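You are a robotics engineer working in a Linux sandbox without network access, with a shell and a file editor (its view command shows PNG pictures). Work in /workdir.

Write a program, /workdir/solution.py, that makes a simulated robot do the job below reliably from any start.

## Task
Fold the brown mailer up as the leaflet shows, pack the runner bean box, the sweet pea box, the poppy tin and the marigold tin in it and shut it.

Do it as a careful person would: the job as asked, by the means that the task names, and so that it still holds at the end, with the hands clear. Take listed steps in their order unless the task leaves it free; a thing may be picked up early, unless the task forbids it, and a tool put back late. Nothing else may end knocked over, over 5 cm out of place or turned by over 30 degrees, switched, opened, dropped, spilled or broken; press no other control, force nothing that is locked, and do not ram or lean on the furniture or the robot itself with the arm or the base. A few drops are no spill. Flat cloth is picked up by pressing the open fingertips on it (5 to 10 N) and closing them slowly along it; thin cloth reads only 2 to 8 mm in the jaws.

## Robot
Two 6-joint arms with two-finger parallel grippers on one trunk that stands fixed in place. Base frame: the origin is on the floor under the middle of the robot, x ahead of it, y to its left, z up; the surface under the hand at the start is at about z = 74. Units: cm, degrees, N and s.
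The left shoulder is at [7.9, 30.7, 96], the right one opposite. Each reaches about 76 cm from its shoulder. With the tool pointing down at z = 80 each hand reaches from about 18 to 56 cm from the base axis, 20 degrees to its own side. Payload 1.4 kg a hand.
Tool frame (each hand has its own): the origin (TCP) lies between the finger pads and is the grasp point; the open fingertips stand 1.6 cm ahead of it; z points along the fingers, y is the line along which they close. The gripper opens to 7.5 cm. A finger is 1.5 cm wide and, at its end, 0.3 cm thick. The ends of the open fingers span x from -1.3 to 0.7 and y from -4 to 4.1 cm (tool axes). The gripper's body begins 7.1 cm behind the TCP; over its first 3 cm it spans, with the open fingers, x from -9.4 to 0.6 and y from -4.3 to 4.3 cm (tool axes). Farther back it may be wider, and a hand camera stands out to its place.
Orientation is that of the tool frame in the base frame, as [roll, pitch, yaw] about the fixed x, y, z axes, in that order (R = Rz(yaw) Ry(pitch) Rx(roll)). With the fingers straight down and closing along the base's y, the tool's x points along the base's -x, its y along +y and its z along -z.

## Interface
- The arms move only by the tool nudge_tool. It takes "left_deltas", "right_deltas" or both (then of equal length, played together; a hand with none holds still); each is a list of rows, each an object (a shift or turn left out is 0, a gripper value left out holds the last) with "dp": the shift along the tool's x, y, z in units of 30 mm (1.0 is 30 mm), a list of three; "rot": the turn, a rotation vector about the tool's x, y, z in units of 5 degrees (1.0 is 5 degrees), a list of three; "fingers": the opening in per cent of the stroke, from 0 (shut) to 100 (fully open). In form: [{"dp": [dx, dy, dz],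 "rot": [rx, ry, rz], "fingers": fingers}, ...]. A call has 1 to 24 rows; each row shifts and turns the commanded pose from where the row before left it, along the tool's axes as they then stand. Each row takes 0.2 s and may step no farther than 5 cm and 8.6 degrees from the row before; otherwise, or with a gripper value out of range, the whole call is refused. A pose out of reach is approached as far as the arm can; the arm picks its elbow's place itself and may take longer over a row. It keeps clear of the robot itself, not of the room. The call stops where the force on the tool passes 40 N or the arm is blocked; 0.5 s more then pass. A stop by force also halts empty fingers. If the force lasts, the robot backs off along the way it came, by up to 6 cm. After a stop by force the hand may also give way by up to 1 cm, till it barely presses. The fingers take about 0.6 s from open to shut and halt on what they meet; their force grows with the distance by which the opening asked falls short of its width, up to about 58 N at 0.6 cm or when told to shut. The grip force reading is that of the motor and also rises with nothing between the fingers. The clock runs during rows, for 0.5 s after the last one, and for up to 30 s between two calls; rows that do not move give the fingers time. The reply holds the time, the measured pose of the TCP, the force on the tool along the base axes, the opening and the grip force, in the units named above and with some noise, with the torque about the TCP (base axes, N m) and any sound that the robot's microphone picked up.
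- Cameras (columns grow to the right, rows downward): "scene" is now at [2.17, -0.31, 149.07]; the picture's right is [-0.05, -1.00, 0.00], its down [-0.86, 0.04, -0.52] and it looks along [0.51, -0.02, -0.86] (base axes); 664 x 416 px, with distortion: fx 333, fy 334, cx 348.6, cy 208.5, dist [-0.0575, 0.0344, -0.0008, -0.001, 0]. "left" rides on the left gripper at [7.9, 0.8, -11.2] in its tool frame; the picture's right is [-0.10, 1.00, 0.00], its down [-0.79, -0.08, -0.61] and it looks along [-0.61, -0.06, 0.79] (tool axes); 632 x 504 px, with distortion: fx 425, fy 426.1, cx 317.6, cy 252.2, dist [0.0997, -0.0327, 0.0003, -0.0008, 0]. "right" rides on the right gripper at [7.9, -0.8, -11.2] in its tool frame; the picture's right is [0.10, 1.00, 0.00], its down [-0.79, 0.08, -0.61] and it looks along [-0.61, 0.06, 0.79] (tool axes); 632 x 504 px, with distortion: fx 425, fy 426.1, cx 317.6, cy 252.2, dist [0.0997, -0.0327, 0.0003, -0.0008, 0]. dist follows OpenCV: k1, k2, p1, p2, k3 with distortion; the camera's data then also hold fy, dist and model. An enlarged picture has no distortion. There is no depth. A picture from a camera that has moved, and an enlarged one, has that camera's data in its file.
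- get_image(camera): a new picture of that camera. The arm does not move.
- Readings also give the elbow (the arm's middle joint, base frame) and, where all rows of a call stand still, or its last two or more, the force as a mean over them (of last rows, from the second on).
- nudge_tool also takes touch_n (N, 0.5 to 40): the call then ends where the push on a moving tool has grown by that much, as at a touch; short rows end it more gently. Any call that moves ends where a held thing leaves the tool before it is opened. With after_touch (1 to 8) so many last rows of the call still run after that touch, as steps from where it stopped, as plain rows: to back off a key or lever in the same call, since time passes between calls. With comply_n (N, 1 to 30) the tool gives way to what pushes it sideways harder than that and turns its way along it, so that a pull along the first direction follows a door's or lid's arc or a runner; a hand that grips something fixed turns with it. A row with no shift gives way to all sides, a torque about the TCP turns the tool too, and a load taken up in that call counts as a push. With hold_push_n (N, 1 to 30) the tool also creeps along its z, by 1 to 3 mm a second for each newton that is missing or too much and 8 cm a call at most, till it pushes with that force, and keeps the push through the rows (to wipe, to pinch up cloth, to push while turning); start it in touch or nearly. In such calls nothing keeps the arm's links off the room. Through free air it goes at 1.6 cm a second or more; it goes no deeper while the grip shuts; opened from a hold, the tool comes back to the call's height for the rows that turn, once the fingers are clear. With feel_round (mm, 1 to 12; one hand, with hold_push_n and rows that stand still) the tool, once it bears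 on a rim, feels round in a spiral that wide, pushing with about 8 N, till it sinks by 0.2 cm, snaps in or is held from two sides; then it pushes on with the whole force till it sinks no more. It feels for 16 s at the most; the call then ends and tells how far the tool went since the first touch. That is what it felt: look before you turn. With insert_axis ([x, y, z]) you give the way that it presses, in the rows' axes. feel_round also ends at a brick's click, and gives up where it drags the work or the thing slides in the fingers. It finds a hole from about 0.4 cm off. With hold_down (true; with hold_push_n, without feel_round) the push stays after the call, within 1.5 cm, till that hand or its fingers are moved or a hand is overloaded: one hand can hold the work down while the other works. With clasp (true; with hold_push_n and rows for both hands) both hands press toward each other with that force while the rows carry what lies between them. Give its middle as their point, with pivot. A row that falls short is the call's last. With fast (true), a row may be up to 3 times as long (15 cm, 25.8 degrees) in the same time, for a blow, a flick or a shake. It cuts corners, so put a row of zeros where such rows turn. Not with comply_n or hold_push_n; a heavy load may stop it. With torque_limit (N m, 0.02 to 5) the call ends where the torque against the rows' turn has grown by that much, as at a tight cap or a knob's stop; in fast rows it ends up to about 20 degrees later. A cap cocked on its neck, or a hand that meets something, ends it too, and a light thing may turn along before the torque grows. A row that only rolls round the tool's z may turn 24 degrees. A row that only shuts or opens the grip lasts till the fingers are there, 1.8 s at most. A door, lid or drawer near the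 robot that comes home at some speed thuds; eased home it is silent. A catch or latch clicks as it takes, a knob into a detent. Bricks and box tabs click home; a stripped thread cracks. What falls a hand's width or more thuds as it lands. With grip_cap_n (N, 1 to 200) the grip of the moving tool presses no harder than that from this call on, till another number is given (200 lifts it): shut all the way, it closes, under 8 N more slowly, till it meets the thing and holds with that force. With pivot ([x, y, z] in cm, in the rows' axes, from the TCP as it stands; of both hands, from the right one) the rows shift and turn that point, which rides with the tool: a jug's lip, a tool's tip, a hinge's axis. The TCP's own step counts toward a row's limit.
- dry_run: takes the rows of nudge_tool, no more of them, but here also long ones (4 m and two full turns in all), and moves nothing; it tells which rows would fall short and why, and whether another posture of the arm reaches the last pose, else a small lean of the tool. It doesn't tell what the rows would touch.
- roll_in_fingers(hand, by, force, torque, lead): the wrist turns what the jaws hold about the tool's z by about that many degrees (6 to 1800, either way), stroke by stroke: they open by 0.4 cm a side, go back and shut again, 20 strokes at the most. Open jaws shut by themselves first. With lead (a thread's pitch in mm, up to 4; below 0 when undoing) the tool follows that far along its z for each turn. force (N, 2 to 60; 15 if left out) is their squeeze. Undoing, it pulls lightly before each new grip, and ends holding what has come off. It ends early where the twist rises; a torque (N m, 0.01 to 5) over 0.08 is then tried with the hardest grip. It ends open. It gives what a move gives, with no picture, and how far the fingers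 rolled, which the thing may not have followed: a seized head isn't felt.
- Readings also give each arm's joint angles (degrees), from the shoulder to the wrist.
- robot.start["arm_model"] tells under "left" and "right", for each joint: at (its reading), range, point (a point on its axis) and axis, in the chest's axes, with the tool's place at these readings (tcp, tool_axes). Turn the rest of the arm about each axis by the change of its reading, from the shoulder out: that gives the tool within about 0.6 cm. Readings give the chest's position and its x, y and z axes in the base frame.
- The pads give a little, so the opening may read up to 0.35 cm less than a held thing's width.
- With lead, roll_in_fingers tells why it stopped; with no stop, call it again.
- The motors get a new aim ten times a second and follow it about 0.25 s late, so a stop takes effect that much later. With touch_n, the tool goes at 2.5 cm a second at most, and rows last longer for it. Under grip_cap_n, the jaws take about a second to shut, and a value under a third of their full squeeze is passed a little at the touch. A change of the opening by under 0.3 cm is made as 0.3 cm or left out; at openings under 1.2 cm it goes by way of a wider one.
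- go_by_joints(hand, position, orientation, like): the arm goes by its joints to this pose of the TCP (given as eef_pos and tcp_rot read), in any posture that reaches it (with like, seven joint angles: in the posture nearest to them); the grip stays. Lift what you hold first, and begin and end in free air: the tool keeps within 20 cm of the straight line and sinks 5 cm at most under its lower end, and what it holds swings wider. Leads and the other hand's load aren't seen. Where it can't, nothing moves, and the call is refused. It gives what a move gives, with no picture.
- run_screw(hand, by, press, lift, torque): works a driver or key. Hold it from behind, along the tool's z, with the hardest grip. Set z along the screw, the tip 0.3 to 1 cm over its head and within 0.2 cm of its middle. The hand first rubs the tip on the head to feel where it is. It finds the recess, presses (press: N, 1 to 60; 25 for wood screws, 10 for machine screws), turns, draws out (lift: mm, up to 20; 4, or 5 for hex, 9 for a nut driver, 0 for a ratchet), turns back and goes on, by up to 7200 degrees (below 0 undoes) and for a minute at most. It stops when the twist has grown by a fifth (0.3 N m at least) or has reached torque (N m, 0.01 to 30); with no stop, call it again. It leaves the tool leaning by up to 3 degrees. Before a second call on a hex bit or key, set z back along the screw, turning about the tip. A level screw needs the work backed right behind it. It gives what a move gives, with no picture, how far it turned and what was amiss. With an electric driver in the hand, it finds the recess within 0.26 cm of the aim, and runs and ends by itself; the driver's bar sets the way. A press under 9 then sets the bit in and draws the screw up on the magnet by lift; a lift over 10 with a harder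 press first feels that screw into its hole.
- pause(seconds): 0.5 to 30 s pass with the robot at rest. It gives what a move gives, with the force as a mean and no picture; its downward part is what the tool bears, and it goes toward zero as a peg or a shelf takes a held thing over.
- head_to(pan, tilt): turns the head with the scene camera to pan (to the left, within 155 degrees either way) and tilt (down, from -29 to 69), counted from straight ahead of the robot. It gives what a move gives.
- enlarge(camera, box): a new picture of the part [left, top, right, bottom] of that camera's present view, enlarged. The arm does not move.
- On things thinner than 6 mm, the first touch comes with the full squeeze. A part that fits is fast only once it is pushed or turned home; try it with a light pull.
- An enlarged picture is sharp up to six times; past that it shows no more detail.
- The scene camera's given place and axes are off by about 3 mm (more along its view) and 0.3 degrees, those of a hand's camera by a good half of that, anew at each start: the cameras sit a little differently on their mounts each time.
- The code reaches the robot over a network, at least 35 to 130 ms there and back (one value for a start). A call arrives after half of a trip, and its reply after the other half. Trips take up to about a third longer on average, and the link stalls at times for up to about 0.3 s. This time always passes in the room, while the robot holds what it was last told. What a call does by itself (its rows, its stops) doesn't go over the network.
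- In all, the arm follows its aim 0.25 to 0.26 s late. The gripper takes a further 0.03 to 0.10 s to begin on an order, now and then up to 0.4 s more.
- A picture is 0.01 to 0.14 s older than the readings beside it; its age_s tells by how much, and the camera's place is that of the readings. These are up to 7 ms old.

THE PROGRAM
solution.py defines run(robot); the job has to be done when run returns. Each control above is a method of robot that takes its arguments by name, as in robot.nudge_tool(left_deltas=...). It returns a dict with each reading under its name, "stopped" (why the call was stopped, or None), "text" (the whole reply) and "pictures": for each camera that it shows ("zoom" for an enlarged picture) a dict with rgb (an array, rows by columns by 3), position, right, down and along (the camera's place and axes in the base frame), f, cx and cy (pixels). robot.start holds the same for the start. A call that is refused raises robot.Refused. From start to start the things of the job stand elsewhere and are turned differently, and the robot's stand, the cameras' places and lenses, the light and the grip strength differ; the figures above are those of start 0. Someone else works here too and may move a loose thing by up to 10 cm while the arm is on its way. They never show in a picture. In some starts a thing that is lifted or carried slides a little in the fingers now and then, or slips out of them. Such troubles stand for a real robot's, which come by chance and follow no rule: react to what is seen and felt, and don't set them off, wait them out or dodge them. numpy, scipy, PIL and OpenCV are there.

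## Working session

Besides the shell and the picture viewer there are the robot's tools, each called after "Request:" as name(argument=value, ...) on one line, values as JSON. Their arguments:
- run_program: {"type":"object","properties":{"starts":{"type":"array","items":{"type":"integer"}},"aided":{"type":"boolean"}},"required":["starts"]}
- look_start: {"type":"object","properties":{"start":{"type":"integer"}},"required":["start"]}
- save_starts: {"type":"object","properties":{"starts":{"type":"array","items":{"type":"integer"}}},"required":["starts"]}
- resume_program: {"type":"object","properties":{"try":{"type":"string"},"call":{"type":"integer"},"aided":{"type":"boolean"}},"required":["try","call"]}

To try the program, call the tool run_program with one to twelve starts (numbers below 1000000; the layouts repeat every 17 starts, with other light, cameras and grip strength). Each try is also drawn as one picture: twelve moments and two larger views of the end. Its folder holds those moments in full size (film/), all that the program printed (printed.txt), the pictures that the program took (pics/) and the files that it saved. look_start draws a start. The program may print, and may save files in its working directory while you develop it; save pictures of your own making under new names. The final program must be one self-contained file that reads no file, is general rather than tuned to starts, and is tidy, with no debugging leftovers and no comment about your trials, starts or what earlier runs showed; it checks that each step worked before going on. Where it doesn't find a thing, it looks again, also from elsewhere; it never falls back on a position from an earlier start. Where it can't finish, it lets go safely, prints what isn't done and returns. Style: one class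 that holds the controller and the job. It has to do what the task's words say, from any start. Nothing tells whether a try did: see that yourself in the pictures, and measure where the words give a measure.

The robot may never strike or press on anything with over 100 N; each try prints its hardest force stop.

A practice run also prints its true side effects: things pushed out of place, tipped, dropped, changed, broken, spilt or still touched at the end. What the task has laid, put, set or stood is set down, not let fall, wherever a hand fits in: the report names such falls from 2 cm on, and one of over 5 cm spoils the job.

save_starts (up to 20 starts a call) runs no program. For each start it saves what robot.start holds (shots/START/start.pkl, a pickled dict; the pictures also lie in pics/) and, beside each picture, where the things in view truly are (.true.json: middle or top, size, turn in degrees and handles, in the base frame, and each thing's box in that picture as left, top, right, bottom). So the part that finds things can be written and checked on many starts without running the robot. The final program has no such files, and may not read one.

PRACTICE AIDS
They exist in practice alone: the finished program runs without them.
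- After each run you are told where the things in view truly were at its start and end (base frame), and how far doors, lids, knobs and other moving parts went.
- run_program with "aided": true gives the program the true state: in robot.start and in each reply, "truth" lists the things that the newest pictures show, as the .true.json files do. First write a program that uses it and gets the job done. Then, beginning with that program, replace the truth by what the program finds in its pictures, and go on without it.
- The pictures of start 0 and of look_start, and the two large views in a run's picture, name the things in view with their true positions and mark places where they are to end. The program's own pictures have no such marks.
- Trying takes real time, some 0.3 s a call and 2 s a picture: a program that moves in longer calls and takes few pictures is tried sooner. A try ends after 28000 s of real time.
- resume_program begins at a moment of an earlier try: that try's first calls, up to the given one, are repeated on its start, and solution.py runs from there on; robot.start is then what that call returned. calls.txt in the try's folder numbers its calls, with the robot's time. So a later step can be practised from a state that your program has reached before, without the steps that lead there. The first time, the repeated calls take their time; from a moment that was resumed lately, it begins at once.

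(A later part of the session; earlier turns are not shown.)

```bash
cd /workdir; cat src/f_fold.py
```

```text
    # ----- Folding: the front and back walls -----

    def tool(self, toward_u, toward_v, camera_side=(0, -1)):
        """Tool axes with the fingers down, but tilted by these angles toward +u and +v."""
        slope = np.tan(np.radians([toward_u, toward_v]))
        return self.axes @ frame(np.r_[slope, -1], vec(*camera_side, 0))

    def on(self, panel, u, v, angles, axes=None, opening=None, press=0.0, shove=0.0, off=0.4):
        """A waypoint on a panel's outer face, at the place that is (u, v) in the flat blank.

        The panel is pressed the way that it folds, and shoved toward its crease.
        """
        rotation, shift = folded({**self.angles, "floor": 0, **angles})[panel]
        push = rotation @ np.r_[-shove * vec(*PANELS[panel].way), press]
        return Waypoint(self.at(*(rotation @ vec(u, v, -off) + shift)), axes, opening, self.axes @ push)

    @staticmethod
    def by_pad(point, outward):
        """The same waypoint for the pad of one open finger: the one on the outward side."""
        across = point.axes[:, 1] * np.sign(point.axes[:, 1] @ outward)
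        return point._replace(tip=point.tip - across * point.opening / 2)

    def pinning(self, u, v, axes, force):
        """Waypoints that come down on flat card and pin it to the table."""
        return [(self.at(u, v, 1.6), axes, 0), (self.at(u, v, 0.5), axes, 0, -force * Z)]

    def lift_edge(self, hand, edge, angles, shove):
        """Swing flat card up by the friction of a pad on its edge; anew and harder if it slips off."""
        for shove in shove + np.arange(4):
            self.go({hand: [edge(5, 1.2), edge(0, 1, -3)]})
            self.go({hand: [edge(0, 0, -4, shove), edge(0, 0, -2, shove), edge(0, 0, -2, shove)]}, step=1)
            self.go({hand: [edge(a, 0, min(a / 4, 2.5), shove) for a in angles]}, step=1)
            give = self.tip(hand, self.command[hand])[0] - self.aim[hand].tip
            self.st("lift %d lag %.2f" % (shove, self.lag(hand) @ give / (give @ give)), hand)
            if self.lag(hand) @ give < 0.55 * give @ give:
                return self.go({hand: [edge(0.7 * angles[-1], shove=0.4 * shove), edge(0.45 * angles[-1], 0.3),
                                       edge(0.45 * angles[-1], 3)]}, step=1.5)
            self.go({hand: [edge(angles[-1], 2)]})
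        raise Interrupted("the card slipped off the finger")

    def raise_walls(self):
        """With the lid to one side: crease the front and back walls so that they stay up."""
        rear, fore = HANDS if self.axes[1, 1] > 0 else HANDS[::-1]
        near = -np.sign(self.axes[0, 0])
        u = 3 * near * (1 if self.origin[0] > 35.5 else -1)

        def lean(angle):
            return frame(vec(0, -near * sin(angle), -cos(angle)), -X)

        def swung(angle, radius):
            return self.at(u, 5.65 + radius * cos(angle), radius * sin(angle))

        def edge(angle, beyond=0.0, lift=0.0, shove=0.0):
            push = self.axes @ turn(X, -angle) @ vec(0, shove, lift)
            point = Waypoint(swung(180 - angle, 17.1 + beyond), self.tool(0, 5, (near, 0)), 7.5, push)
            return self.by_pad(point, -self.axes[:, 1])

        def front(angle, press=0.0, shove=0.0, off=0.4):
            return self.on("front", u, -10.15, {"front": angle}, lean(54 + angle / 12), 0, press, shove, off)

        def back(angle, press=0.0, off=0.4):
            return self.on("back", u, 11.4, {"back": angle}, lean(-56), 0, press, off=off)

        rest = max(self.angles["back"], 6)
        if self.angles["front"] < 14:
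            # A little fold in the back crease leaves both ends of the blank off the table.
            self.go({rear: self.way_to(rear, self.at(u, 7.5, 8), lean(-50), 0) + self.pinning(u, 7.5, lean(-50), 18),
                     fore: self.way_to(fore, *edge(25, 3)[:3])})
            self.lift_edge(fore, edge, (3, 8, 16, 26, 35), 12)
            self.st("rocked")
            to_floor = [(self.at(u, 7.5, 0.5), None), (self.at(u, 7, 3), lean(-34)), (self.at(u, 0, 3), None)]
        else:
            self.go({rear: self.way_to(rear, self.at(u, 1, 9), lean(-34), 0),
                     fore: self.way_to(fore, self.at(u, -17, 9), lean(8), 0)})
            to_floor = [(self.at(u, 0, 3), None)]
        # The shut fingers slide under the front wall and fold it over.
        self.go({fore: [(self.at(u, -16, 7), lean(8), 0), (self.at(u, -15, 3), lean(54)), (self.at(u, -13, 0.65), None)]})
        self.st("ramp", fore)
        self.go({fore: [(self.at(u, -9.6, 0.65), None)]}, step=1.2)
        self.go({rear: to_floor})
        self.go({rear: [(self.at(u, 0, 0.5), None, 0, -18 * Z)]}, step=1)
        self.go({fore: [front(a, 6.5) for a in (15, 30, 50, 70, 90, 110, 125, 138)]}, step=1.5)
        self.go({fore: [front(144, 9), front(145, 12, 5)]})
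        self.st("front over", fore)
        if self.tip(fore)[0][2] < TABLE + 1.1:
            raise Interrupted("the front wall was missed")
        # The folded front wall pins the mailer while the other hand goes round behind the lid.
        low = max(rest - 12, 0)
        self.go({rear: [(self.at(u, 0.3, 0.5), None), (self.at(u, 3, 6), None), (swung(rest + 12, 25.5), None),
                        (swung(low + 7, 25), lean(-56)), (swung(low + 1.5, 23.7), None)]})
        self.st("ramp", rear)
        self.go({rear: [(swung(low + 1.8, 21), None), (swung(low + 3, 20), None)]}, step=1.2)
        self.go({rear: [(swung(a, radius), lean(-tilt)) for a, radius, tilt in (
            (10, 20, 58), (20, 19.8, 64), (30, 19.5, 68), (40, 18.5, 68), (50, 16, 68), (58, 13, 66), (67, 10, 62),
            (78, 7, 58)) if a > low] + [back(a, 5.5) for a in (100, 120, 132, 142)]}, step=2)
        self.st("back over", rear, fore)
        self.go({fore: [front(145, 11, 3)], rear: [back(146, 8)]})
        for _ in range(2):
            self.robot.pause(seconds=22)
        self.st("pressed", rear, fore)
        self.go({fore: [front(140, 8, 4)], rear: [back(a, off=0.5) for a in (135, 110, 85, 55)]
                 + [(self.at(u, 17, 5), lean(-50))]}, step=1.5)
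        self.go({fore: [front(a, off=0.5) for a in (135, 110, 80, 55)] + [(self.at(u, -14, 6), lean(40))]}, step=2)
        # As it springs back, the front wall pushes the mailer off the finger.
        self.origin, self.axes = self.at(0, 2), self.axes @ turn(Z, 1.5 * u)
        self.angles.update(floor=0, front=86, back=83)

    def carry_plan(self, origin, yaw):
        """The hand and the waypoints that take the mailer by its front wall farthest toward a pose."""
        spin = wrap(yaw - turn_of(self.axes)[2])
        wall, _ = folded(self.angles)["front"]
        card, plans = KDTree(self.card_points()), []
        for hand, u, side, lean in product(HANDS, (-6, -3, 3, 6), (1, -1), (-25, 0, 25)):
            if (self.chain[hand]["point"][0] - self.origin) @ self.axes[:, 1] > -5:
                continue
            axes = self.axes @ wall @ turn(Z, lean) @ frame(Y, side * X)
            tip = self.on("front", u, -8.6, {}, off=0).tip
            way, angles = [], self.reach(hand, tip - 3 * axes[:, 2], axes)
            for part in np.linspace(0, 1, 9):
                swing, place = turn(Z, part * spin), self.origin + part * (origin - self.origin)
                pose = place + swing @ (tip - self.origin), swing @ axes
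                if angles is None or (angles := self.reach(hand, *pose, angles)) is None:
                    break
                centres, radii = (balls[-9:] for balls in self.arm_balls(hand, angles, 0))
                if np.min(card.query(self.origin + (centres - place) @ swing)[0] - radii) < 1.2:
                    break
                way.append(Waypoint(*pose))
                cost = abs(u) + abs(lean) / 5 + way[0].tip[1] * SIDE[hand] - 50 * len(way)
                plans.append((cost, hand, way[:], place, swing @ self.axes))
        if not plans:
            raise Unfinished("the front wall is out of reach")
        return min(plans, key=lambda plan: plan[0])[1:]

    def facing_place(self):
        """Where the mailer is to stand while its front wall faces the robot."""
        x = min(max(40.3, self.top[:, 0].min() + 8), self.leaflet[:, 0].min() - 17.5)
        return vec(x, self.middle, TABLE)

    def is_facing(self, slack=1.0):
        return (np.linalg.norm(self.origin - self.facing_place()) < 2 * slack
                and abs(wrap(turn_of(self.axes)[2] + 90)) < 6 * slack)

    def carry(self):
        """Take the mailer by its front wall and turn it to face the robot, as far as one grip goes."""
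        hand, way, origin, axes = self.carry_plan(self.facing_place(), -90)
        first, last = way[0], way[-1]
        self.log("carry", hand, len(way))
        self.go({hand: self.way_to(hand, first.tip - 7 * first.axes[:, 2], first.axes, 4) + [first]})
        self.go({hand: [(None, None, 0)]}, grip_cap_n=20)
        self.go({hand: [(point.tip + 0.4 * Z, point.axes) for point in way] + [last]}, step=2, swing=5)
        self.origin, self.axes = origin, axes
        self.go({hand: [(None, None, 3), (None, None, 3), (last.tip - 7 * last.axes[:, 2], None)]},
                grip_cap_n=200)

    # ----- Folding: the ears and the sides -----

    def pin_floor(self, hand, u, force, v=-0.7):
        """Reach into the mailer and pin its floor."""
        axes = self.tool(-30 * SIDE[hand], 27)
        inside = self.at(u, -0.7, 1.6)
        self.go({hand: self.way_to(hand, inside - 10 * axes[:, 2], axes, 0) + [(inside, axes)]
                 + self.pinning(u, v, axes, force)})
        if self.reply[hand + "_ft_force"][2] > 25:
            self.go({hand: [self.aim[hand]._replace(push=-force * 23 / self.reply[hand + "_ft_force"][2] * Z)]})

    def unpin(self, hand):
        tip, axes = self.aim[hand][:2]
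        inside = self.at((tip - self.origin) @ self.axes[:, 0], -0.7, 1.6)
        self.go({hand: [(tip, axes), (tip + Z, axes), (inside, axes), (inside - 11 * axes[:, 2], axes)]})

    def ears_out(self, hand):
        return [ear for ear in ("back", "front") if self.angles[f"{hand} {ear} ear"] < 87]

    def fold_ears(self, hand):
        """Bend the ears of one side well past square, so that they stay turned in.

        The pinning hand leans the front wall out a little, which keeps its ear off the floor.
        """
        side, other = SIDE[hand], OTHER[hand]
        # The ear's angle, and how far the hand leans out, leans to the robot and is rolled there.
        leans = {"back": ([0, 60, 90, 145], [50, 45, 40, 25], [0, 15, 28, 38], [0, 0, 0, 0]),
                 "front": ([0, 60, 90, 145], [15, 30, 35, 38], [22, 16, 10, 0], [2.4, 0.9, 0.3, 0])}
        self.pin_floor(other, -2 * side, 16, -2.4 if self.angles["front"] > 80 else -0.7)
        self.angles["front"] = min(self.angles["front"], 80)
        self.st("pinned", other)
        for ear in self.ears_out(hand):
            name, (stages, out, back, aside) = f"{hand} {ear} ear", leans[ear]
            v, most, outside = (7.8, 157, 19) if ear == "back" else (-7.8, 144, 13.8)
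            start = self.angles[name]
            clear = -3 * self.axes @ unit(folded(self.angles)[name][0][:, 2] * (1, 1, 0))

            def behind(angle, press=0.0, u=13.8):
                axes = self.tool(-side * np.interp(angle, stages, out), np.interp(angle, stages, back),
                                 (side * np.interp(angle, stages, aside), -1))
                return self.on(name, side * u, v, {name: angle}, axes, 0, press)

            first = behind(start, u=outside)
            self.go({hand: self.way_to(hand, first.tip + clear + 8 * Z, first.axes, 0)
                     + [(first.tip + clear, None), (behind(start).tip + clear, None)]})
            self.st("behind", hand)
            self.angles[name] = 45
            self.go({hand: [behind(a, np.clip(a / 10, 0, 2.3)) for a in (start, 25, 50, 75, 100, 120, 140, most)
                            if a >= start]}, step=1.5)
            self.st(name, hand)
            if side * self.lag(hand) @ self.axes[:, 0] < 1.5:
                self.angles[name] = 95
                self.robot.pause(seconds=14)
            self.go({hand: [behind(a) for a in (135, 115, 95, 65)]}, step=1)
            self.go({hand: [(self.at(side * 16, np.sign(v) * 3, 7), None)]})
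        self.unpin(other)

    def square_walls(self, hand):
        """Nudge the back and front walls upright, from where folding the ears has left them."""
        side = SIDE[hand]

        def back(angle, press=0.0, u=8.3):
            return self.on("back", side * u, 9.4, {"back": angle}, self.tool(-62 * side, -6), 0, press, off=0.9)

        def front(angle, press=0.0):
            return self.on("front", side * 4, -9.6, {"front": angle}, self.tool(-25 * side, 25, (side, -1)), 0, press)

        wide = 1.2 * self.axes[:, 1]
        self.go({hand: self.way_to(hand, self.at(side * 19, 3, 7), back(0).axes, 0)
                 + [(back(50, u=16).tip + wide, None), (back(50).tip + wide, None)]})
        self.go({hand: [back(70), back(92, 3.5)]}, step=1)
        self.go({hand: [back(90), back(70)]}, step=0.5)
        self.go({hand: [back(65, u=16), (self.at(side * 17, -4, 9), front(0).axes), (front(45).tip + 7 * Z, None),
                        front(45)]})
        self.go({hand: [front(70), front(91, 2)]}, step=1)
        self.go({hand: [front(70)]}, step=0.6)
        self.go({hand: [(front(55).tip + 8 * Z, None)]})
        self.angles.update(front=85, back=85)
        self.st("square")

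    def bend(self, hand):
        """How far a side's inner wall is bent from its outer wall."""
        return self.angles[hand + " top"] + self.angles[hand + " inner"]

    def on_inner(self, hand, outer, bend, u, *more, **named):
        """A waypoint on a side's inner wall, with the outer wall up and the two bent so far."""
        angles = {f"{hand} outer": outer, f"{hand} top": bend / 2, f"{hand} inner": bend / 2}
        return self.on(f"{hand} inner", SIDE[hand] * u, 0, angles, *more, **named)

    def curl_side(self, hand):
        """Bend the end of a side's flat strip up a little, and slide the shut fingers under it."""
        side = SIDE[hand]

        def edge(bend, beyond=0.0, lift=0.0, shove=0.0):
            point = self.on_inner(hand, 0, bend, 22.1 + beyond, self.tool(-12 * side, 3), 2.8, lift, shove, off=0.14)
            return self.by_pad(point, side * self.axes[:, 0])

        self.go({hand: self.way_to(hand, *edge(50, 4)[:3])})
        self.lift_edge(hand, edge, (5, 12, 25, 40, 54, 66), 8)
        self.go({hand: [(self.at(side * 25, 0, 6), None), (self.at(side * 25, 0, 6), self.tool(-54 * side, 10), 0),
                        (self.at(side * 23.6, 0, 0.75), None)]})
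        self.st("ramp", hand)
        self.go({hand: [(self.at(side * 21.3, 0, 0.75), None), (self.at(side * 20.1, 0, 1.1), None)]}, step=0.8)

    def roll_side(self, hand):
        """Stand a side's outer wall up against the ears, and turn its inner wall in over them."""
        side, outer, bend = SIDE[hand], self.angles[hand + " outer"], max(self.bend(hand), 35)

        def behind(outer, bend, lean, opening, press=0.0, u=19.8, off=0.2):
            point = self.on_inner(hand, outer, bend, u, self.tool(-side * lean, 22), opening, press, off=off)
            return self.by_pad(point, -side * self.axes[:, 0])

        rise = [(a, bend, lean, opening) for a, lean, opening in (
            (0, 48, 0), (15, 45, 1.5), (40, 38, 5), (65, 33, 7.5), (90, 30, 7.5)) if a > outer - 15]
        if outer < 15:
            self.curl_side(hand)
        else:
            self.go({hand: self.way_to(hand, *behind(outer, bend, *rise[0][2:], off=2.5)[:3])})
        self.go({hand: [behind(*stage, 2) for stage in rise]}, step=0.8)
        self.st("up", hand)
        self.go({OTHER[hand]: [self.aim[OTHER[hand]]._replace(push=-13 * Z)],
                 hand: [behind(90, *stage) for stage in (
                     (60, 30, 7.5, 4), (90, 22, 7.5, 3.5, 20.3), (115, 14, 7, 3.5, 20.6)) if stage[0] > bend - 25]},
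                step=1)
        self.st("over", hand)

    def gather_side(self, hand):
        """Come astride a side that has sprung back curled, stand it up and turn its inner wall down."""
        side, name = SIDE[hand], hand + " outer"

        def astride(outer, lean, opening, press=0.0, off=0.2):
            point = self.on(name, side * 15, 0, {name: outer}, self.tool(-side * lean, 22), opening, press, off=off)
            return self.by_pad(point, side * self.axes[:, 0])

        first = astride(self.angles[name], 42, 7.5, off=0.6)
        self.go({hand: self.way_to(hand, first.tip - 5 * first.axes[:, 2], first.axes, 7.5) + [first]})
        self.st("astride", hand)
        for stage in ((70, 38, 7.5, 2), (90, 35, 7.5, 3.5), (90, 30, 4.4, 3.5), (90, 12, 4.4, 3.5), (90, 0, 4.4, 3)):
            self.go({hand: [astride(*stage)]}, step=0.8)
            self.st(str(stage), hand)

    def seat_tabs(self, hand):
        """A hard pinch brings a side's tabs over their slots, and under a light one they can be pushed in.

        The gripper often sticks between the two, so its force is checked.
        """
        pinch = Waypoint(self.at(SIDE[hand] * 9.6, 0, 2.1), self.tool(0, 22), 0)
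        for _ in range(14):
            self.move({hand: [pinch._replace(opening=1.7)] * 2}, step=0.5)
            for cap in (200, 5):
                self.move({hand: [pinch] * 3}, grip_cap_n=cap)
            self.sl("pinched", hand)
            if not 0.6 < self.gap(hand) < 1.6:
                raise Interrupted("the side wall is not between the fingers")
            for down in (9, 14, 19, 23) if self.reply[hand + "_gripper_force"] < 16 else ():
                if self.clicks < 2 and self.tip(hand)[0][2] > TABLE + 0.8:
                    self.move({hand: [pinch._replace(push=-down * Z)]})
                    self.sl("  down %d" % down, hand)
            if self.clicks >= 2:
                break
        self.go({hand: [pinch, pinch._replace(opening=3), pinch._replace(opening=3)]}, grip_cap_n=200)

    def lock_side(self, hand):
        """Roll a side's wall over, pinch it flat and push its two tabs home in the floor."""
        side, other, upright = SIDE[hand], OTHER[hand], self.tool(0, 22)
        self.pin_floor(other, side, 22)
        self.st("pinned", other)
        if self.angles[hand + " outer"] > 80:
            self.go({hand: self.way_to(hand, self.at(side * 8, -3, 10), upright, 7)
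                     + [(self.at(side * 8, 0, 2.8), upright)]})
        else:
            if not self.locked and min(self.angles["front"], self.angles["back"]) < 82:
                self.square_walls(hand)
            (self.gather_side if self.angles[hand + " outer"] > 30 and self.bend(hand) > 70 else self.roll_side)(hand)
        self.angles.update({f"{hand} {part}": angle for part, angle in LOCKED_SIDE.items()})
        inward = -2 * side * self.axes[:, 0]
        for gap, w, down in ((4.6, 2.8, 2), (3.2, 1.6, 4), (2.3, 1.1, 4)):
            self.go({hand: [(self.at(side * (10.2 - gap / 2), 0, w), upright, gap, inward - down * Z)]}, step=0.6)
            self.sl("gap %.1f" % gap, hand)
        # From here on the other hand only keeps the mailer from being lifted.
        self.go({other: [(self.aim[other].tip + 0.7 * Z, None)]})
        self.seat_tabs(hand)
        self.go({hand: [(self.at(side * 9.5, -3, 10), None)]})
        self.unpin(other)

    def press_side(self, hand):
        """Press a rolled side wall right down on its tabs."""
        side = SIDE[hand]
        top = Waypoint(self.at(side * 9.7, 0, 6.1), self.tool(-8 * side, 20, (side, 0)), 0)
        if self.move({hand: self.way_to(hand, top.tip + 3 * Z, top.axes, 0) + [top]}):
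            self.move({hand: [top._replace(push=-down * Z) for down in (12, 22, 22, 22, 0)]})
        self.sl("pressed", hand)
        self.move({hand: [(self.aim[hand].tip + 4 * Z, None)]})
        self.look()
```

```bash
cd /workdir; sed -n 318,333p src/a_head.py; sed -n 1,68p src/b_motion.py; cat src/i_job.py src/z_dev.py
```

```text
        shape, points = silhouette(picture, poses), placed(poses, EDGES)
        pixels = project(picture, points)
        seen = in_sight(picture, poses, points) & in_view(picture, pixels)
        edges = 0
        if seen.any():
            pixels, ways = pixels[seen], (project(picture, placed(poses, onward)) - pixels)[seen]
            length = np.linalg.norm(ways, axis=1) + 1e-6
            x, y = ways.T / length
            energy = np.abs(np.sum(sample(slopes, pixels[None])[0] * np.c_[x * x, x * y, y * y], axis=1))
            size = 2 * length / scale * weight[seen]
            edges = size / crowding(pixels / scale, x, y, size, weight[seen]) @ (energy / (energy + contrast[seen] ** 2) - 0.3)
        return cv2.mean(evidence, shape)[0] * cv2.countNonZero(shape) / scale ** 2 + edges

    return score


class MailerJob:
    """The controller of the two arms, and the job."""

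    def __init__(self, robot):
        self.robot = robot
        self.reply = robot.start
        self.chain, self.camera_seat = {}, {}
        for hand in HANDS:
            model = robot.start["arm_model"][hand]
            chest = np.array(robot.start["chest position"])
            self.chain[hand] = dict(
                at=np.array(model["at"])[JOINTS], range=np.array(model["range"])[JOINTS],
                point=np.array(model["point"])[JOINTS] + chest,
                axis=np.array([unit(model["axis"][j]) for j in JOINTS]),
                tcp=model["tcp"] + chest,
                axes=Rotation.from_matrix(np.transpose(model["tool_axes"])).as_matrix())
            tcp, axes = self.reading(hand)
            position, view = camera_pose(robot.start["pictures"][hand])
            self.camera_seat[hand] = axes.T @ (position - tcp), axes.T @ view
        self.lens = {hand: robot.start["pictures"][hand] for hand in HANDS}
        self.errors = {hand: ERROR_MEAN.copy() for hand in HANDS}
        self.command = {hand: self.reading(hand) for hand in HANDS}
        self.aim = {hand: Waypoint(*self.tip(hand)) for hand in HANDS}
        self.astray = False  # whether a cut move has left the commanded poses unknown
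        self.clicks = 0
        self.scene_fix = np.zeros(3), np.eye(3)
        self.origin, self.axes, self.angles = None, None, dict.fromkeys(PANELS, 0.0)
        self.seen = None  # the mailer's state at the last look
        self.locked = []  # the hands on whose sides the walls are locked
        self.overview, self.top, self.leaflet = None, None, None
        self.middle = 0.0  # y of the place where the work is done
        self.packs = {}  # those on the table
        self.packed = {}  # those in the mailer, and how high their tops are

    # ----- Kinematics -----

    def forward(self, hand, angles):
        """TCP, tool axes, and the joints' points and axes, by the nominal model."""
        chain = self.chain[hand]
        rotation, shift = np.eye(3), np.zeros(3)
        points, axes = [], []
        for point, axis, angle in zip(chain["point"], chain["axis"], angles - chain["at"]):
            points.append(rotation @ point + shift)
            axes.append(rotation @ axis)
            rotation = rotation @ turn(axis, angle)
            shift = points[-1] - rotation @ point
        return (rotation @ chain["tcp"] + shift, rotation @ chain["axes"],
                np.array(points), np.array(axes))

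    def inverse(self, hand, tcp, axes, guess=None):
        """Joint angles for a pose, and by how many degrees they stay within their ranges."""
        chain = self.chain[hand]
        angles = EASY_POSTURE if guess is None else guess
        for _ in range(40):
            now, now_axes, points, joint_axes = self.forward(hand, angles)
            miss = np.r_[tcp - now, 15 * cv2.Rodrigues(axes @ now_axes.T)[0].ravel()]
            if np.linalg.norm(miss) < 0.01:
                low, high = chain["range"].T
                return angles, min(np.min(angles - low), np.min(high - angles))
            jacobian = np.vstack([np.cross(joint_axes, now - points).T, 15 * joint_axes.T])
            step = np.degrees(np.linalg.solve(jacobian.T @ jacobian + (0.3 + miss @ miss) * np.eye(6),
                                              jacobian.T @ miss))
            angles = angles + step * min(1, 25 / np.abs(step).max())
            angles[2] = max(angles[2], 1)
        return angles, -10 * np.linalg.norm(miss)

    def gravity_torques(self, hand, angles):
        tcp, axes, points, joint_axes = self.forward(hand, angles)

    # ----- The job -----

    def repeat(self, action, done, *outcomes, tries=4):
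        """Act and look until the mailer is as wanted. Outcomes are what a failed try may leave."""
        for _ in range(tries):
            if done():
                return
            try:
                action()
            except Interrupted as trouble:
                print(f"Looking again: {trouble}.")
                self.log("INTERRUPTED", trouble)
                self.let_go()
            self.look(*outcomes)
        if not done():
            raise Unfinished("the card does not stay as it should")

    def prepare(self):
        """Find the table and the blank, and calibrate both arms on the blank."""
        self.move({hand: [(None, None, 0)] for hand in HANDS})
        self.park()
        for pan, tilt in ((0, 62), (12, 58), (-12, 58), (0, 67)):
            self.robot.head_to(pan=pan, tilt=tilt)
            try:
                self.survey()
                self.find_blank()
                break
            except Unfinished as trouble:
                print(f"Looking again: {trouble}.")
        else:
            raise Unfinished("the flat mailer was not found")
        for hand in HANDS:
            self.calibrate(hand)

    def face_robot(self):
        if len(self.locked) == 2:
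            self.repeat(self.square_up, lambda: self.is_facing(1.3), tries=6)
        elif not self.is_facing(2):
            self.repeat(self.carry, self.is_facing, tries=6)

    def do_walls(self):
        self.place_blank()
        self.repeat(self.raise_walls, lambda: min(self.angles["front"], self.angles["back"]) > 72,
                    dict(front=84, back=14, floor=12), dict(front=20, back=6, floor=6), dict(front=84, back=40))
        self.repeat(self.carry, self.is_facing, tries=6)

    def do_ears(self):
        for hand in HANDS[::-1]:
            self.face_robot()
            self.repeat(lambda: self.fold_ears(hand), lambda: not self.ears_out(hand), dict(front=78, back=66))

    def do_side(self, hand):
        def parts(*angles):
            return {f"{hand} {part}": angle for part, angle in zip(LOCKED_SIDE, angles)}

        def act():
            if self.angles[hand + " outer"] < 15 and self.ears_out(hand):
                self.fold_ears(hand)
            else:
                self.lock_side(hand)

        self.face_robot()
        self.clicks = 0
        self.repeat(act, lambda: self.clicks >= 2 and self.angles[hand + " outer"] > 80,
                    parts(0, 2, 14), parts(48, 15, 25), parts(50, 45, 60), tries=5)
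        self.angles.update(locked_side(hand))
        self.seen = self.state()
        self.locked.append(hand)
        self.press_side(hand)

    def do_creases(self):
        for hand in HANDS:
            self.repeat(lambda: self.crease_wing(hand), lambda: self.angles[hand + " wing"] > 85, {hand + " wing": 62})
        self.repeat(self.crease_flap, lambda: self.angles["flap"] > 28)

    def do_lid(self):
        self.repeat(self.tuck, lambda: self.angles["lid"] > 86,
                    dict(lid=24, flap=58), dict(lid=44, flap=50), dict(lid=55, flap=35))

    def steps(self):
        return {"finding the mailer": self.prepare,
                "laying the seed packs aside": self.clear_table,
                "raising the front and back walls": self.do_walls,
                "folding the ears in": self.do_ears,
                "locking the right side": lambda: self.do_side("right"),
                "locking the left side": lambda: self.do_side("left"),
                "packing the seeds": self.pack,
                "bending the wings and the flap in": self.do_creases,
                "shutting the lid": self.do_lid}

    def work(self):
        steps = self.steps()
        for k, step in enumerate(steps.values()):
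            try:
                step()
            except (Unfinished, self.robot.Refused) as trouble:
                print(f"Stopped, as {trouble}. Not done: {'; '.join(list(steps)[k:])}.")
                self.let_go()
                self.park()
                return
        print("The mailer is folded, packed and shut.")
    # ----- development only -----
    calls = 0
    clicks = 0
    astray = False
    shots = 0
    truth = None
    def log(self, *a):
        with open('log.txt', 'a') as f: print('[%.0f/%d]' % (self.reply['time'], getattr(self.robot, 'n', 0)), *a, file=f)
    def dev_set(self, **k): self.__dict__.update(k)
    def dev_route(self, hand, spread, best, least, ends):
        if least > 3: self.log('route', hand, round(spread), len(best), round(least, 1), np.round(ends, 1))
    def dev_inside(self, name, seen, spot):
        t = (self.truth or {}).get(name)
        self.log('in', name, '%.2f' % self.miss, seen and (self.axes.T @ (seen.foot - spot.foot)).round(1), *(['true', (self.axes.T @ (t['centre'] - spot.foot)).round(1), t['yaw'], t['tilt']] if t else []))
    def dev_look(self, picture, guesses, loose, found, misfit):
        import pickle
        ab = lambda k: ''.join(w[0] for w in k.split()) if ' ' in k else k
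        self.shots += 1; d = dict(pic=picture, guesses=[tuple(g) for g in guesses], found=tuple(found), top=self.top, leaflet=self.leaflet, locked=list(self.locked)); err = ''
        if 'brown mailer' in (self.truth or {}):
            m = self.truth['brown mailer']; n = self.robot.n; A = self.truth_angles(n); d.update(truth=m, angles=A)
            e = found.axes.T @ (found.origin - m['centre'])
            err = '| err %.1f %.1f/%.0f ' % (*e[:2], wrap(turn_of(found.axes)[2] - m['yaw'])) + ' '.join('%s:%.0f' % (ab(k), a) for k, a in A.items() if abs(a - found.angles[k]) > 5) + (' tilt %s' % m['tilt'] if m['tilt'] else '')
        pickle.dump(d, open('view%02d.pkl' % self.shots, 'wb'))
        skip = [h + ' ' + p for h in self.locked for p in LOCKED_SIDE]
        self.log('LOOK%d' % self.shots, '%.1f %.1f/%.0f' % (*found.origin[:2], turn_of(found.axes)[2]), ' '.join('%s:%.0f' % (ab(k), a) for k, a in found.angles.items() if abs(a) > 5 and k not in skip), 'mis %.3f' % misfit, err)
    def trace(self, deltas):
        self.note(self.reply)
        extra=[l[:110] for l in self.reply['text'].split('\n') if not l.startswith(('time','left_','right_','chest','head','left joints','right joints')) and 'as much as was asked' not in l and 'stops so far' not in l and 'heard: click' not in l]
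        if extra: self.log('!!', extra); open('stops.txt','a').write('call %d\n%s\n%s\n' % (self.robot.n, self.reply['text'], {h: (a.tip, a.axes[:,2], a.push) for h, a in self.aim.items()}))
    def note(self, r):
        if self.truth is None: self.truth = {}
        for t in r.get('truth', []): self.truth[t['name'].replace('brown mailer ', '')] = dict(t, when=self.robot.n)
    def true_angles(self):
        return {''.join(w[0] for w in k.split()): round(t['now']) for k, t in self.truth.items() if 'now' in t and abs(t['now']) > 1.5 and t['when'] >= self.robot.n - 1 and not (k.split()[0] in self.locked and 'wing' not in k) and not (self.locked and k in ('front wall', 'back wall'))}
    def show(self, tag, *hands):
        m = self.truth.get('brown mailer', {})
        self.log(tag, *['%s uvw %s lag %s' % (h[0], (self.axes.T @ (self.tip(h)[0] - self.origin)).round(1), (self.axes.T @ self.lag(h)).round(1)) for h in hands], str(self.true_angles()).replace("'", ''), self.where())
    def st(self, tag, *hands):
        self.log(tag,str(self.true_angles()).replace("'",'').replace(': ',':').replace(', ',' '),*['%s(%.1f %.1f %.1f) F(%.0f %.0f %.0f)'%(h[0],*(self.axes.T@(self.tip(h)[0]-self.origin)),*(self.axes.T@self.reply[h+'_ft_force'])) for h in hands],self.where())
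    def sl(self, tag, h):
        A=self.truth_angles(); self.log(tag,'gap %.2f grip %.0f'%(self.gap(h),self.reply[h+'_gripper_force']),'o%.1f t%.1f i%.1f f%.0f b%.0f'%tuple(A.get(k,-1) for k in (h+' outer',h+' top',h+' inner','front','back')),'(%.1f %.1f %.1f) Fz %.0f'%(*(self.axes.T@(self.tip(h)[0]-self.origin)),self.reply[h+'_ft_force'][2]),'CLICK'*self.clicks)
    def sync(self):
        m=self.truth['brown mailer']; self.origin=vec(*m['centre'][:2],TABLE); self.axes=turn(Z,m['yaw']); self.angles=self.truth_angles()
    def truth_angles(self, since=0):
        N={'front wall':'front','back wall':'back','tuck flap':'flap'}
        return {N.get(k,k).replace('lid wing','wing').replace('wall top','top').replace(' wall',''):t['now'] for k,t in self.truth.items() if 'now' in t and t['when'] >= since}
    def where(self):
        if 'brown mailer' not in self.truth: return ''
        m = self.truth['brown mailer']; d = self.axes.T @ (m['centre'] - self.origin)
        return 'box %.1f %.1f %.1f/%.0f%s' % (*d, wrap(m['yaw'] - turn_of(self.axes)[2]), ' tilt %s' % m['tilt'] if m['tilt'] else '')
    def snap(self, name, where=(0, 3, 3), r=16):
        if isinstance(where, str):
            p = self.hand_view(where)
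        else:
            p = self.scene([self.at(*where)], r)
        self.shots += 1; cv2.imwrite('s%02d_%s.png' % (self.shots, name), p['rgb'][:, :, ::-1]); return p
    def save(self, name):
        import pickle, os
        d = {k: v for k, v in self.__dict__.items() if k != 'robot'}; d['aim'] = {h: tuple(a) for h, a in self.aim.items()}; d['packs'] = {k: tuple(p) for k, p in self.packs.items()}; d['seen'] = tuple(self.seen)
        pickle.dump((d, self.robot.n), open(name + '.ck', 'wb')); self.log('CHECKPOINT', name, os.path.basename(os.getcwd()), 'call', self.robot.n)
    @classmethod
    def load(cls, robot, path):
        import pickle
        d, n = pickle.load(open('/workdir/runs/' + path + '.ck', 'rb')); j = cls.__new__(cls); j.__dict__.update(d); j.robot = Spy(robot, j); j.robot.n = n; j.aim = {h: Waypoint(*a) for h, a in j.aim.items()}; j.packs = {k: Pack(*p) for k, p in d.get('packs', {}).items()}; j.seen = State(*d['seen']) if 'seen' in d else None; return j
    @classmethod
    def fresh(cls, robot):
        j = cls(robot); j.robot = Spy(robot, j); j.note(robot.start); return j

class Spy:
    def __init__(s, r, j): s.r = r; s.n = 0; s.j = j; s.start = r.start; s.Refused = r.Refused
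    def __getattr__(s, k):
        def f(**kw):
            out = getattr(s.r, k)(**kw); s.n += 1; s.j.note(out); return out
        return f
np.set_printoptions(precision=2, suppress=True, linewidth=220)
```

```bash
cd /workdir; cat src/d_packs.py src/e_slide.py src/g_pack.py
```

```text
    # ----- Seeing the table and the packs -----

    def survey(self):
        """Find the table's top, and the part of it that the leaflet takes."""
        picture = self.scene()
        _, table, hue = self.colours(picture)
        level = picture["rgb"].mean(2)
        white = (np.linalg.norm(hue - (0, 0.06), axis=2) < 0.13) & (level > 1.25 * np.median(level[table]))
        grid = np.dstack(np.meshgrid(np.arange(10, 110, 0.5), np.arange(-80, 80, 0.5), TABLE))

        def largest(mask):
            _, labels, stats, _ = cv2.connectedComponentsWithStats(mask.astype(np.uint8))
            if stats[1:, cv2.CC_STAT_AREA].max(initial=0) < 400:
                raise Unfinished("the table and the leaflet were not made out")
            points = grid[labels == 1 + stats[1:, cv2.CC_STAT_AREA].argmax()][:, :2]
            return cv2.convexHull(points.astype(np.float32))[:, 0].astype(float)

        pixels = project(picture, grid)
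        self.top = largest(cv2.morphologyEx(sample(table, pixels), cv2.MORPH_CLOSE, np.ones((3, 3))) > 0.5)
        self.leaflet = largest((sample(white, pixels) > 0.5) & (depth_in(self.top, grid) > 3))
        self.middle = (self.top[:, 1].min() + self.top[:, 1].max()) / 4

    def pack_mask(self, picture, name):
        apart = np.linalg.norm(self.colours(picture)[2] - PACKS[name].hue, axis=2)
        mask = (apart < 0.5 * np.linalg.norm(PACKS[name].hue - TABLE_HUE)).astype(np.uint8)
        return cv2.morphologyEx(cv2.medianBlur(mask, 3), cv2.MORPH_CLOSE, np.ones((7, 7)))

    def fit_pack(self, picture, name, level=TABLE):
        """The pack of this name, if the picture shows it lying at that level."""
        kind, mask = PACKS[name], self.pack_mask(picture, name)
        ways = np.array([(cos(a), sin(a)) for a in range(0, 360, 10)])
        box = np.array([*product((-0.5, 0.5), (-0.5, 0.5), (0, 1))])
        length, width, height = kind.size
        contours = cv2.findContours(mask, cv2.RETR_EXTERNAL, cv2.CHAIN_APPROX_SIMPLE)[0]
        found = []
        for contour in sorted(contours, key=lambda c: -cv2.contourArea(cv2.convexHull(c)))[:3]:
            contour = contour[:, 0].astype(float)
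            ray = camera_pose(picture)[1] @ np.r_[(contour.mean(0) - (picture["cx"], picture["cy"])) / picture["f"], 1]
            distance = (level + 1 - picture["position"][2]) / min(ray[2], -0.01)
            middle = picture["position"] + distance * ray
            farthest = contour[np.argmax(contour @ ways.T, axis=0)]
            whole = in_view(picture, farthest, 1)
            if whole.mean() < 0.6 or depth_in(self.top, middle) < -1:
                continue

            def misses(x, size):
                corners = project(picture, np.r_[x[:2], level] + (box * size - box * 0.15) @ turn(Z, x[2]).T)
                miss = np.max(corners @ ways.T, axis=0) - np.sum(farthest * ways, axis=1)
                return miss[whole] * distance / picture["f"]

            for size, yaw in product((kind.size, (length, height, width), (width, height, length)), (0, 60, 120)):
                fit = least_squares(misses, np.r_[middle[:2], yaw], x_scale=(1, 1, 15), args=(size,),
                                    loss="soft_l1", f_scale=0.15, max_nfev=15)
                found.append((np.abs(fit.fun).mean() + 0.05 * (size != kind.size),
                              Pack(np.r_[fit.x[:2], level], turn(Z, fit.x[2]), vec(*size))))
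        miss, pack = min(found, key=lambda f: f[0], default=(1, None))
        self.dev_set(miss=miss)
        return pack if miss < 0.3 else None

    def find_packs(self, names):
        """Look for packs on the table: where they were last seen, all over it, and with the hands' cameras."""
        known = [self.packs.pop(name).foot for name in names if name in self.packs]
        (near, right), (_, left) = self.top.min(0), self.top.max(0)
        tiles = [vec(x, y, TABLE) for x in near + vec(12, 28, 44)
                 for y in np.linspace(right + 14, left - 14, 5)]
        for place in known + tiles:
            missing = [name for name in names if name not in self.packs]
            if not missing:
                break
            picture = self.scene([place], 14)
            for name in missing:
                if pack := self.fit_pack(picture, name):
                    self.packs[name] = pack
        for hand, x, y in product(HANDS, (30, 44), (42, 22, 2)):
            missing = [name for name in names if name not in self.packs]
            if missing:
                self.log("lookout", missing)
                self.move({hand: self.way_to(hand, vec(x, -y * SIDE[hand], 102), turn(Y, -35) @ DOWN, 7.5)})
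                for picture, name in product((self.hand_view(hand), self.scene()), missing):
                    if name not in self.packs and (pack := self.fit_pack(picture, name)):
                        self.packs[name] = pack
                self.park()
        return all(name in self.packs for name in names)

    # ----- Handling the packs -----

    def off_packs(self, points, but=None):
        """How far the points stay from the packs on the table."""
        return min(((np.abs((points - pack.foot) @ pack.axes) - pack.size * (0.5, 0.5, 1)).max(1).min()
                    for name, pack in self.packs.items() if name != but), default=np.inf)

    def reach(self, hand, tip, axes, guess=None, opening=0, elbow=45, holding=None):
        """Joint angles if the hand gets there with ease, clear of the stand and the things."""
        hull = tip + hand_hull(opening) @ axes.T
        wrist, ends = tip + axes @ (-4.2, 0, -18.2), self.top[:, 1]
        if not ends.min() + 5 < wrist[1] < ends.max() - 5:
            return None
        if (hull[12:, 2].min() < TABLE + 1 or depth_in(self.leaflet, hull).max() > -2
                or np.any((hull[:, 0] < STAND_FRONT + 3) & (hull[:, 2] < 94))):
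            return None
        if self.off_packs(hull, holding) < 0.8:
            return None
        angles, margin = self.inverse(hand, tip - axes @ TIP, axes, guess)
        bend = angles[3] - self.errors[hand][3]
        return angles if margin > 7 and angles[2] > elbow and bend < WRIST_BEND else None

    def holds_at(self, grasp, foot, heading, name):
        """The waypoint at which a grasp holds a pack that lies there; None if out of reach."""
        point = Waypoint(foot + heading @ grasp.tip, heading @ grasp.axes)
        free = all(self.reach(grasp.hand, tip, point.axes, None, 7.5, 35, name) is not None
                   for tip in (point.tip, hover(point)))
        return point if free else None

    def plan_grasp(self, name, pack, for_packing):
        """The plainest grasp of a pack, and its heading in the pack's axes."""
        plans = []
        for hand, quarter, lean, twist, tilt, near_end in product(
                HANDS, range(4), (-30, -15, 0, 15, 30, 42), (0, -12, 12), (0, -9, 9), (False, True)):
            length, width = np.roll(pack.size[:2], quarter)
            plain = lean == 30 and not (quarter % 2 or tilt or near_end) and pack.size[2] < 3
            if width + abs(twist) / 12 < 6.5 and (plain or not for_packing):
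                cost = (abs(lean - 30) / 12 + abs(twist) / 5 + abs(tilt) / 3 + 2 * (quarter % 2) + near_end
                        + np.clip(pack.foot[1] * SIDE[hand] / 4, 0, 9))
                back = length / 2 - 1.6 if near_end else 0.5
                plans.append((cost, hand, 90 * quarter + twist, lean, tilt, back, width))
        for _, hand, heading, lean, tilt, back, width in sorted(plans):
            axes = turn(X, tilt) @ turn(Y, -lean) @ DOWN
            lowest = np.min(hand_hull(width)[:12] @ axes[2])
            grasp = Grasp(hand, vec(-back, 0, 0.15 * pack.size[2] - lowest), axes, width)
            if self.holds_at(grasp, pack.foot, pack.axes @ turn(Z, heading), name):
                self.dev_set(plan=(hand[0], heading, lean, tilt, round(back, 1)))
                return grasp, heading
        return None

    def take(self, name, grasp, heading):
        """Look at a pack from close by and grip it. False if it is not where it was, or not held."""
        hand, pack = grasp.hand, self.packs[name]
        point = self.holds_at(grasp, pack.foot, pack.axes @ turn(Z, heading), name)
        if not self.move({hand: self.way_to(hand, hover(point), point.axes, 7.5) + [(None, None)]}):
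            return False
        seen = self.fit_pack(self.hand_view(hand), name)
        if seen is None or np.any(seen.size != pack.size):
            self.log("not seen", name, self.miss)
            return False
        spin = wrap(turn_of(pack.axes.T @ seen.axes)[2], 180)
        self.log("take", name, self.plan, (seen.foot - pack.foot)[:2].round(1), round(spin))
        if np.linalg.norm(seen.foot - pack.foot) > 2 or abs(spin) > 10:
            return False
        axes = pack.axes @ turn(Z, heading + spin)
        point = Waypoint(seen.foot + axes @ grasp.tip, axes @ grasp.axes)
        if not self.move({hand: [(hover(point), point.axes), point]}, step=1.5, touch_n=18):
            return False
        self.move({hand: [(None, None, 0)]}, grip_cap_n=GENTLE_GRIP)
        self.log("gap", self.gap(hand), self.reply[hand + "_gripper_force"], self.lag(hand).round(1))
        return self.holding(grasp)

    def holding(self, grasp):
        return abs(self.gap(grasp.hand) - grasp.width) < 0.6

    def set_down(self, grasp, way):
        """Carry the held pack along the waypoints and let go of it; if stopped, lower it where it is."""
        hand, last = grasp.hand, way[-1]
        carried = (self.move({hand: way[:-1]}, step=3, swing=7, carrying=True) and self.holding(grasp)
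                   and self.move({hand: [last, last._replace(push=-2 * Z)]}, step=1, carrying=True))
        self.log("set down", carried, self.gap(hand), self.lag(hand).round(1))
        if self.holding(grasp) and not carried:
            tip = self.aim[hand].tip
            self.move({hand: [(np.r_[tip[:2], TABLE + grasp.tip[2]], None)]}, step=1, carrying=True, touch_n=15)
        wide = grasp.width + 0.8
        self.move({hand: [self.aim[hand]._replace(opening=wide)] * 3}, grip_cap_n=200)

    def draw_back(self, hand, distance=9):
        tip, axes = self.aim[hand][:2]
        self.move({hand: [(tip + distance * unit(Z - axes[:, 2]), None)]}, step=3)

    def rake(self, name):
        """Hook a finger over a far pack's far edge and draw it nearer."""
        pack = self.packs[name]
        hand = HANDS[int(pack.foot[1] < 0)]
        away = unit((pack.foot - self.chain[hand]["point"][0]) * (1, 1, 0))
        local = pack.axes.T @ away
        edge = np.sign(local) * (pack.size / 2) * np.where(np.abs(local) > 0.7, 1, -0.7)
        edge = pack.foot + pack.axes @ edge + pack.size[2] * Z
        for lean, roll in product((30, 40, 50, 58), (1, -1)):
            axes = frame(sin(lean) * away - cos(lean) * Z, roll * np.cross(Z, away))
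            tip = edge + axes[:, 2] + 0.4 * Z
            if self.reach(hand, tip + Z, axes, None, 0, 33, name) is not None:
                self.log("rake", lean, roll)
                if self.move({hand: self.way_to(hand, tip + 5 * (Z - away), axes, 0) + [(tip + 1.2 * Z, None)]}):
                    self.move({hand: [(tip - k * away, None, 0, -1.5 * Z) for k in (0, 8)]}, step=1)
                return self.draw_back(hand, 6)
        raise Unfinished(f"the {name} is out of reach")

    def in_the_way(self, name):
        pack = self.packs[name]
        return abs(pack.foot[1] - self.middle) < (22 if self.locked else 39) or not self.plan_grasp(name, pack, True)

    def spare_place(self, name, grasp, heading):
        """Where, beside the work, this grasp can lay a pack so that it is easily taken again."""
        pack, shoulder = self.packs[name], self.chain[grasp.hand]["point"][0]
        blank = self.card_points()
        places = []
        for x, aside in product(range(30, 62, 2), range(41, 52, 2)):
            foot = vec(x, self.middle - SIDE[grasp.hand] * aside, TABLE)
            others = [np.linalg.norm(foot - other.foot) - 12.5 for other in self.packs.values() if other is not pack]
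            room = min(np.linalg.norm(blank - foot, axis=1).min() - 7, depth_in(self.top, foot) - 6, *others)
            if room > 0:
                cost = abs(x - 39) / 4 - min(aside, 43) / 2 - min(room, 1.5)
                places.append((cost, np.degrees(np.arctan2(*(foot - shoulder)[1::-1])), tuple(foot)))
        for (_, bearing, foot), swing in product(sorted(places), (0, -30, 30, -60, 60, -90, 90)):
            axes = turn(Z, bearing + swing)
            laid = Pack(vec(*foot), axes @ turn(Z, -90 * round(heading / 90)), pack.size)
            point = self.holds_at(grasp, laid.foot, axes, name)
            if point and (pack.size[2] > 3 or self.plan_grasp(name, laid, True)):
                return laid, point
        raise Unfinished(f"there is no room for the {name}")

    def clear_table(self):
        """Lay the packs beside the work, ready to be taken."""
        for _ in range(12):
            self.park()
            if not self.find_packs([name for name in PACKS if name not in self.packed]):
                raise Unfinished("not all the packs were found")
            waiting = [name for name in self.packs if self.in_the_way(name)]
            if not waiting:
                return
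            plans = {name: self.plan_grasp(name, self.packs[name], False) for name in waiting}
            name = max(waiting, key=lambda n: (bool(plans[n]), abs(self.packs[n].foot[1])))
            if not plans[name]:
                self.rake(name)
                continue
            grasp, heading = self.plan_grasp(name, self.packs[name], False)
            laid, point = self.spare_place(name, grasp, heading)
            self.log("stage", name, self.packs[name].foot[:2].round(), laid.foot[:2])
            if self.take(name, grasp, heading):
                hand, lift = grasp.hand, 3.2 * Z
                self.move({hand: [(self.aim[hand].tip + lift, None)]}, step=1.5, carrying=True)
                self.set_down(grasp, self.way_to(hand, point.tip + lift, point.axes) + [point])
                self.packs[name] = laid
            self.move({grasp.hand: [(None, None, 7.5)] * 2}, grip_cap_n=200)
            self.draw_back(grasp.hand)
        raise Unfinished("the packs could not be laid aside")

    # ----- Sliding the flat blank into place -----

    def room_for(self, origin, axes):
        """How far the flat blank, lying so, is from the leaflet, the packs and the table's edge."""
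        outline = origin + along_edges(OUTLINE, 1.0)[0] @ axes[:, :2].T
        return min(-depth_in(self.leaflet, outline).max(), self.off_packs(outline),
                   depth_in(self.top, origin + axes @ HUB) - 7)

    def sideways_place(self):
        """Where the hub is to be while the lid points to one side."""
        x = min(max(39, self.top[:, 0].min() + 14.5), self.leaflet[:, 0].min() - 24.5)
        return vec(x, self.middle, TABLE)

    def out_of_place(self, origin, axes):
        return (np.linalg.norm(origin + axes @ HUB - self.sideways_place())
                + abs(wrap(turn_of(axes)[2], 180)) / 5)

    def in_notches(self, notches, origin, axes, out=0.0):
        """Each hand's waypoint on the table, in its notch or so far out of it."""
        across = axes @ unit(notches[0][0] - notches[1][0])
        points = {}
        for hand, (place, way) in zip(HANDS, notches):
            foot = origin + axes @ (place + out * way)
            if across[1] < 0.3 or depth_in(self.top, foot) < 1.5:
                return None
            for lean in (0, 15, -15, 28, -28, 40):
                tool = turn(across, -lean) @ frame(-Z, np.cross(Z, across))
                corner = tool @ (0.75 * np.sign(lean), 0, 0)
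                if self.reach(hand, foot - corner, tool) is not None:
                    points[hand] = Waypoint(foot - corner, tool, 0, 3 * SIDE[hand] * across - 4 * Z)
                    break
            else:
                return None
        return points

    def plan_slide(self, shunned):
        """The pair of notches, and the poses on the way, that bring the blank nearest its place."""
        hub, yaw = self.origin + self.axes @ HUB, turn_of(self.axes)[2]
        room = min(self.room_for(self.origin, self.axes) - 0.2, 1.5)
        pairs = [(k, (a, b)) for k, (a, b) in enumerate(permutations(NOTCHES, 2))
                 if min(a[1] @ unit(a[0] - b[0]), b[1] @ unit(b[0] - a[0])) > 0.68
                 and np.linalg.norm(a[0] - b[0]) > 20 and self.in_notches((a, b), self.origin, self.axes, 2.2)]
        plans = []
        for spin, ahead in product((wrap(-yaw), wrap(180 - yaw), 0), (0, -5, 5)):
            poses = []
            for part in np.linspace(0, 1, 9):
                axes = turn(Z, yaw + part * spin)
                origin = hub + part * (self.sideways_place() + ahead * X - hub) - axes @ HUB
                if abs(spin) > 125 or self.room_for(origin, axes) < room:
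                    break
                poses.append((origin, axes))
            for k, notches in pairs:
                way, lean = [], 0
                for pose in poses:
                    if not (points := self.in_notches(notches, *pose)):
                        break
                    way.append(points)
                    lean = max(lean, *(1 + point.axes[2, 2] for point in points.values()))
                    plans.append((self.out_of_place(*pose) + 8 * lean + 5 * shunned.count(k), k, notches, way[:]))
        return min((plan for plan in plans if len(plan[3]) > 1), key=lambda plan: plan[0], default=None)

    def place_blank(self):
        """Slide the blank between two fingertips until it lies in front with the lid to one side."""
        shunned = []
        for slides in range(9):
            before = self.out_of_place(self.origin, self.axes)
            if before < 3.5 + 0.35 * slides and self.room_for(self.origin, self.axes) > 0.7:
                return
            if not (plan := self.plan_slide(shunned)):
                break
            cost, k, notches, way = plan
            self.log("slide %.1f -> %.1f" % (before, cost), [n[0][:2] for n in notches], len(way),
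                     [round(np.degrees(np.arccos(-p.axes[2, 2].clip(-1, 1)))) for w in (way[0], way[-1]) for p in w.values()])
            start = self.in_notches(notches, self.origin, self.axes, 2.2)
            if self.move({hand: self.way_to(hand, point.tip + 7 * Z, point.axes, 0)
                          + [(point.tip + Z, None), point._replace(push=-4 * Z)] for hand, point in start.items()}):
                self.move({hand: [points[hand] for points in way] for hand in HANDS}, step=1.3, swing=5)
            self.move({hand: [(self.aim[hand].tip + 1.5 * Z, None)] for hand in HANDS}, step=0.5)
            self.park()
            self.find_blank()
            if self.out_of_place(self.origin, self.axes) > before - 2:
                shunned.append(k)
        raise Unfinished("the flat mailer could not be slid into place")

    # ----- Packing -----

    def spot_for(self, name):
        """How a pack is to lie in the mailer: on its own side, on top of what is there already."""
        kind = PACKS[name]
        level = max([CARD] + [height for other, height in self.packed.items() if PACKS[other].side == kind.side])
        return Pack(self.at(3.3 * kind.side, 0.3, level), self.axes @ turn(Z, 90), vec(*kind.size))

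    def put_in(self, name, spot):
        """Carry a pack from the table over the mailer's rim, and set it down inside."""
        grasp, heading = self.plan_grasp(name, self.packs[name], True)
        hand = grasp.hand
        if self.take(name, grasp, heading):
            point = Waypoint(spot.foot + spot.axes @ grasp.tip, spot.axes @ grasp.axes)
            beside = self.at(18 * SIDE[hand], -1, 3.5)
            over = np.r_[point.tip[:2], TABLE + 8]
            del self.packs[name]
            self.move({hand: [(self.aim[hand].tip + 3.2 * Z, None)]}, step=1.5, carrying=True)
            self.set_down(grasp, self.way_to(hand, beside, point.axes) + [
                (np.r_[beside[:2], over[2]], None), (over, None), (point.tip + 1.5 * Z, None), point])
            self.move({hand: [(np.r_[self.aim[hand].tip[:2], over[2]], None)]}, step=1.5)
        self.move({hand: [(None, None, 7.5)] * 2}, grip_cap_n=200)
        self.draw_back(hand, 6)

    def height_inside(self, name, spot):
        """How high a pack stands in the mailer, or None if it is not seen in there."""
        picture = self.scene([self.at(0, 0, 3)], 12)
        for level in (spot.foot[2], TABLE + CARD):
            seen = self.fit_pack(picture, name, level)
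            self.dev_inside(name, seen, spot)
            if seen and np.all(np.abs((seen.foot - self.origin) @ self.axes)[:2] < (8, 4.5)):
                return level - TABLE + seen.size[2]
        opening = self.origin + np.dstack(np.meshgrid(np.arange(-9, 9, 0.25), np.arange(-5.3, 5.3, 0.25), 6)) @ self.axes.T
        shown = sample(self.pack_mask(picture, name), project(picture, opening)).sum() / 16
        return spot.foot[2] - TABLE + spot.size[2] if shown > 3 else None

    def pack(self):
        for name in PACKS:
            for _ in range(5):
                self.clear_table()
                spot = self.spot_for(name)
                self.put_in(name, spot)
                self.look()
                if height := self.height_inside(name, spot):
                    self.packed[name] = height
                    self.packs.pop(name, None)
                    break
            else:
                raise Unfinished(f"the {name} would not go in")
```

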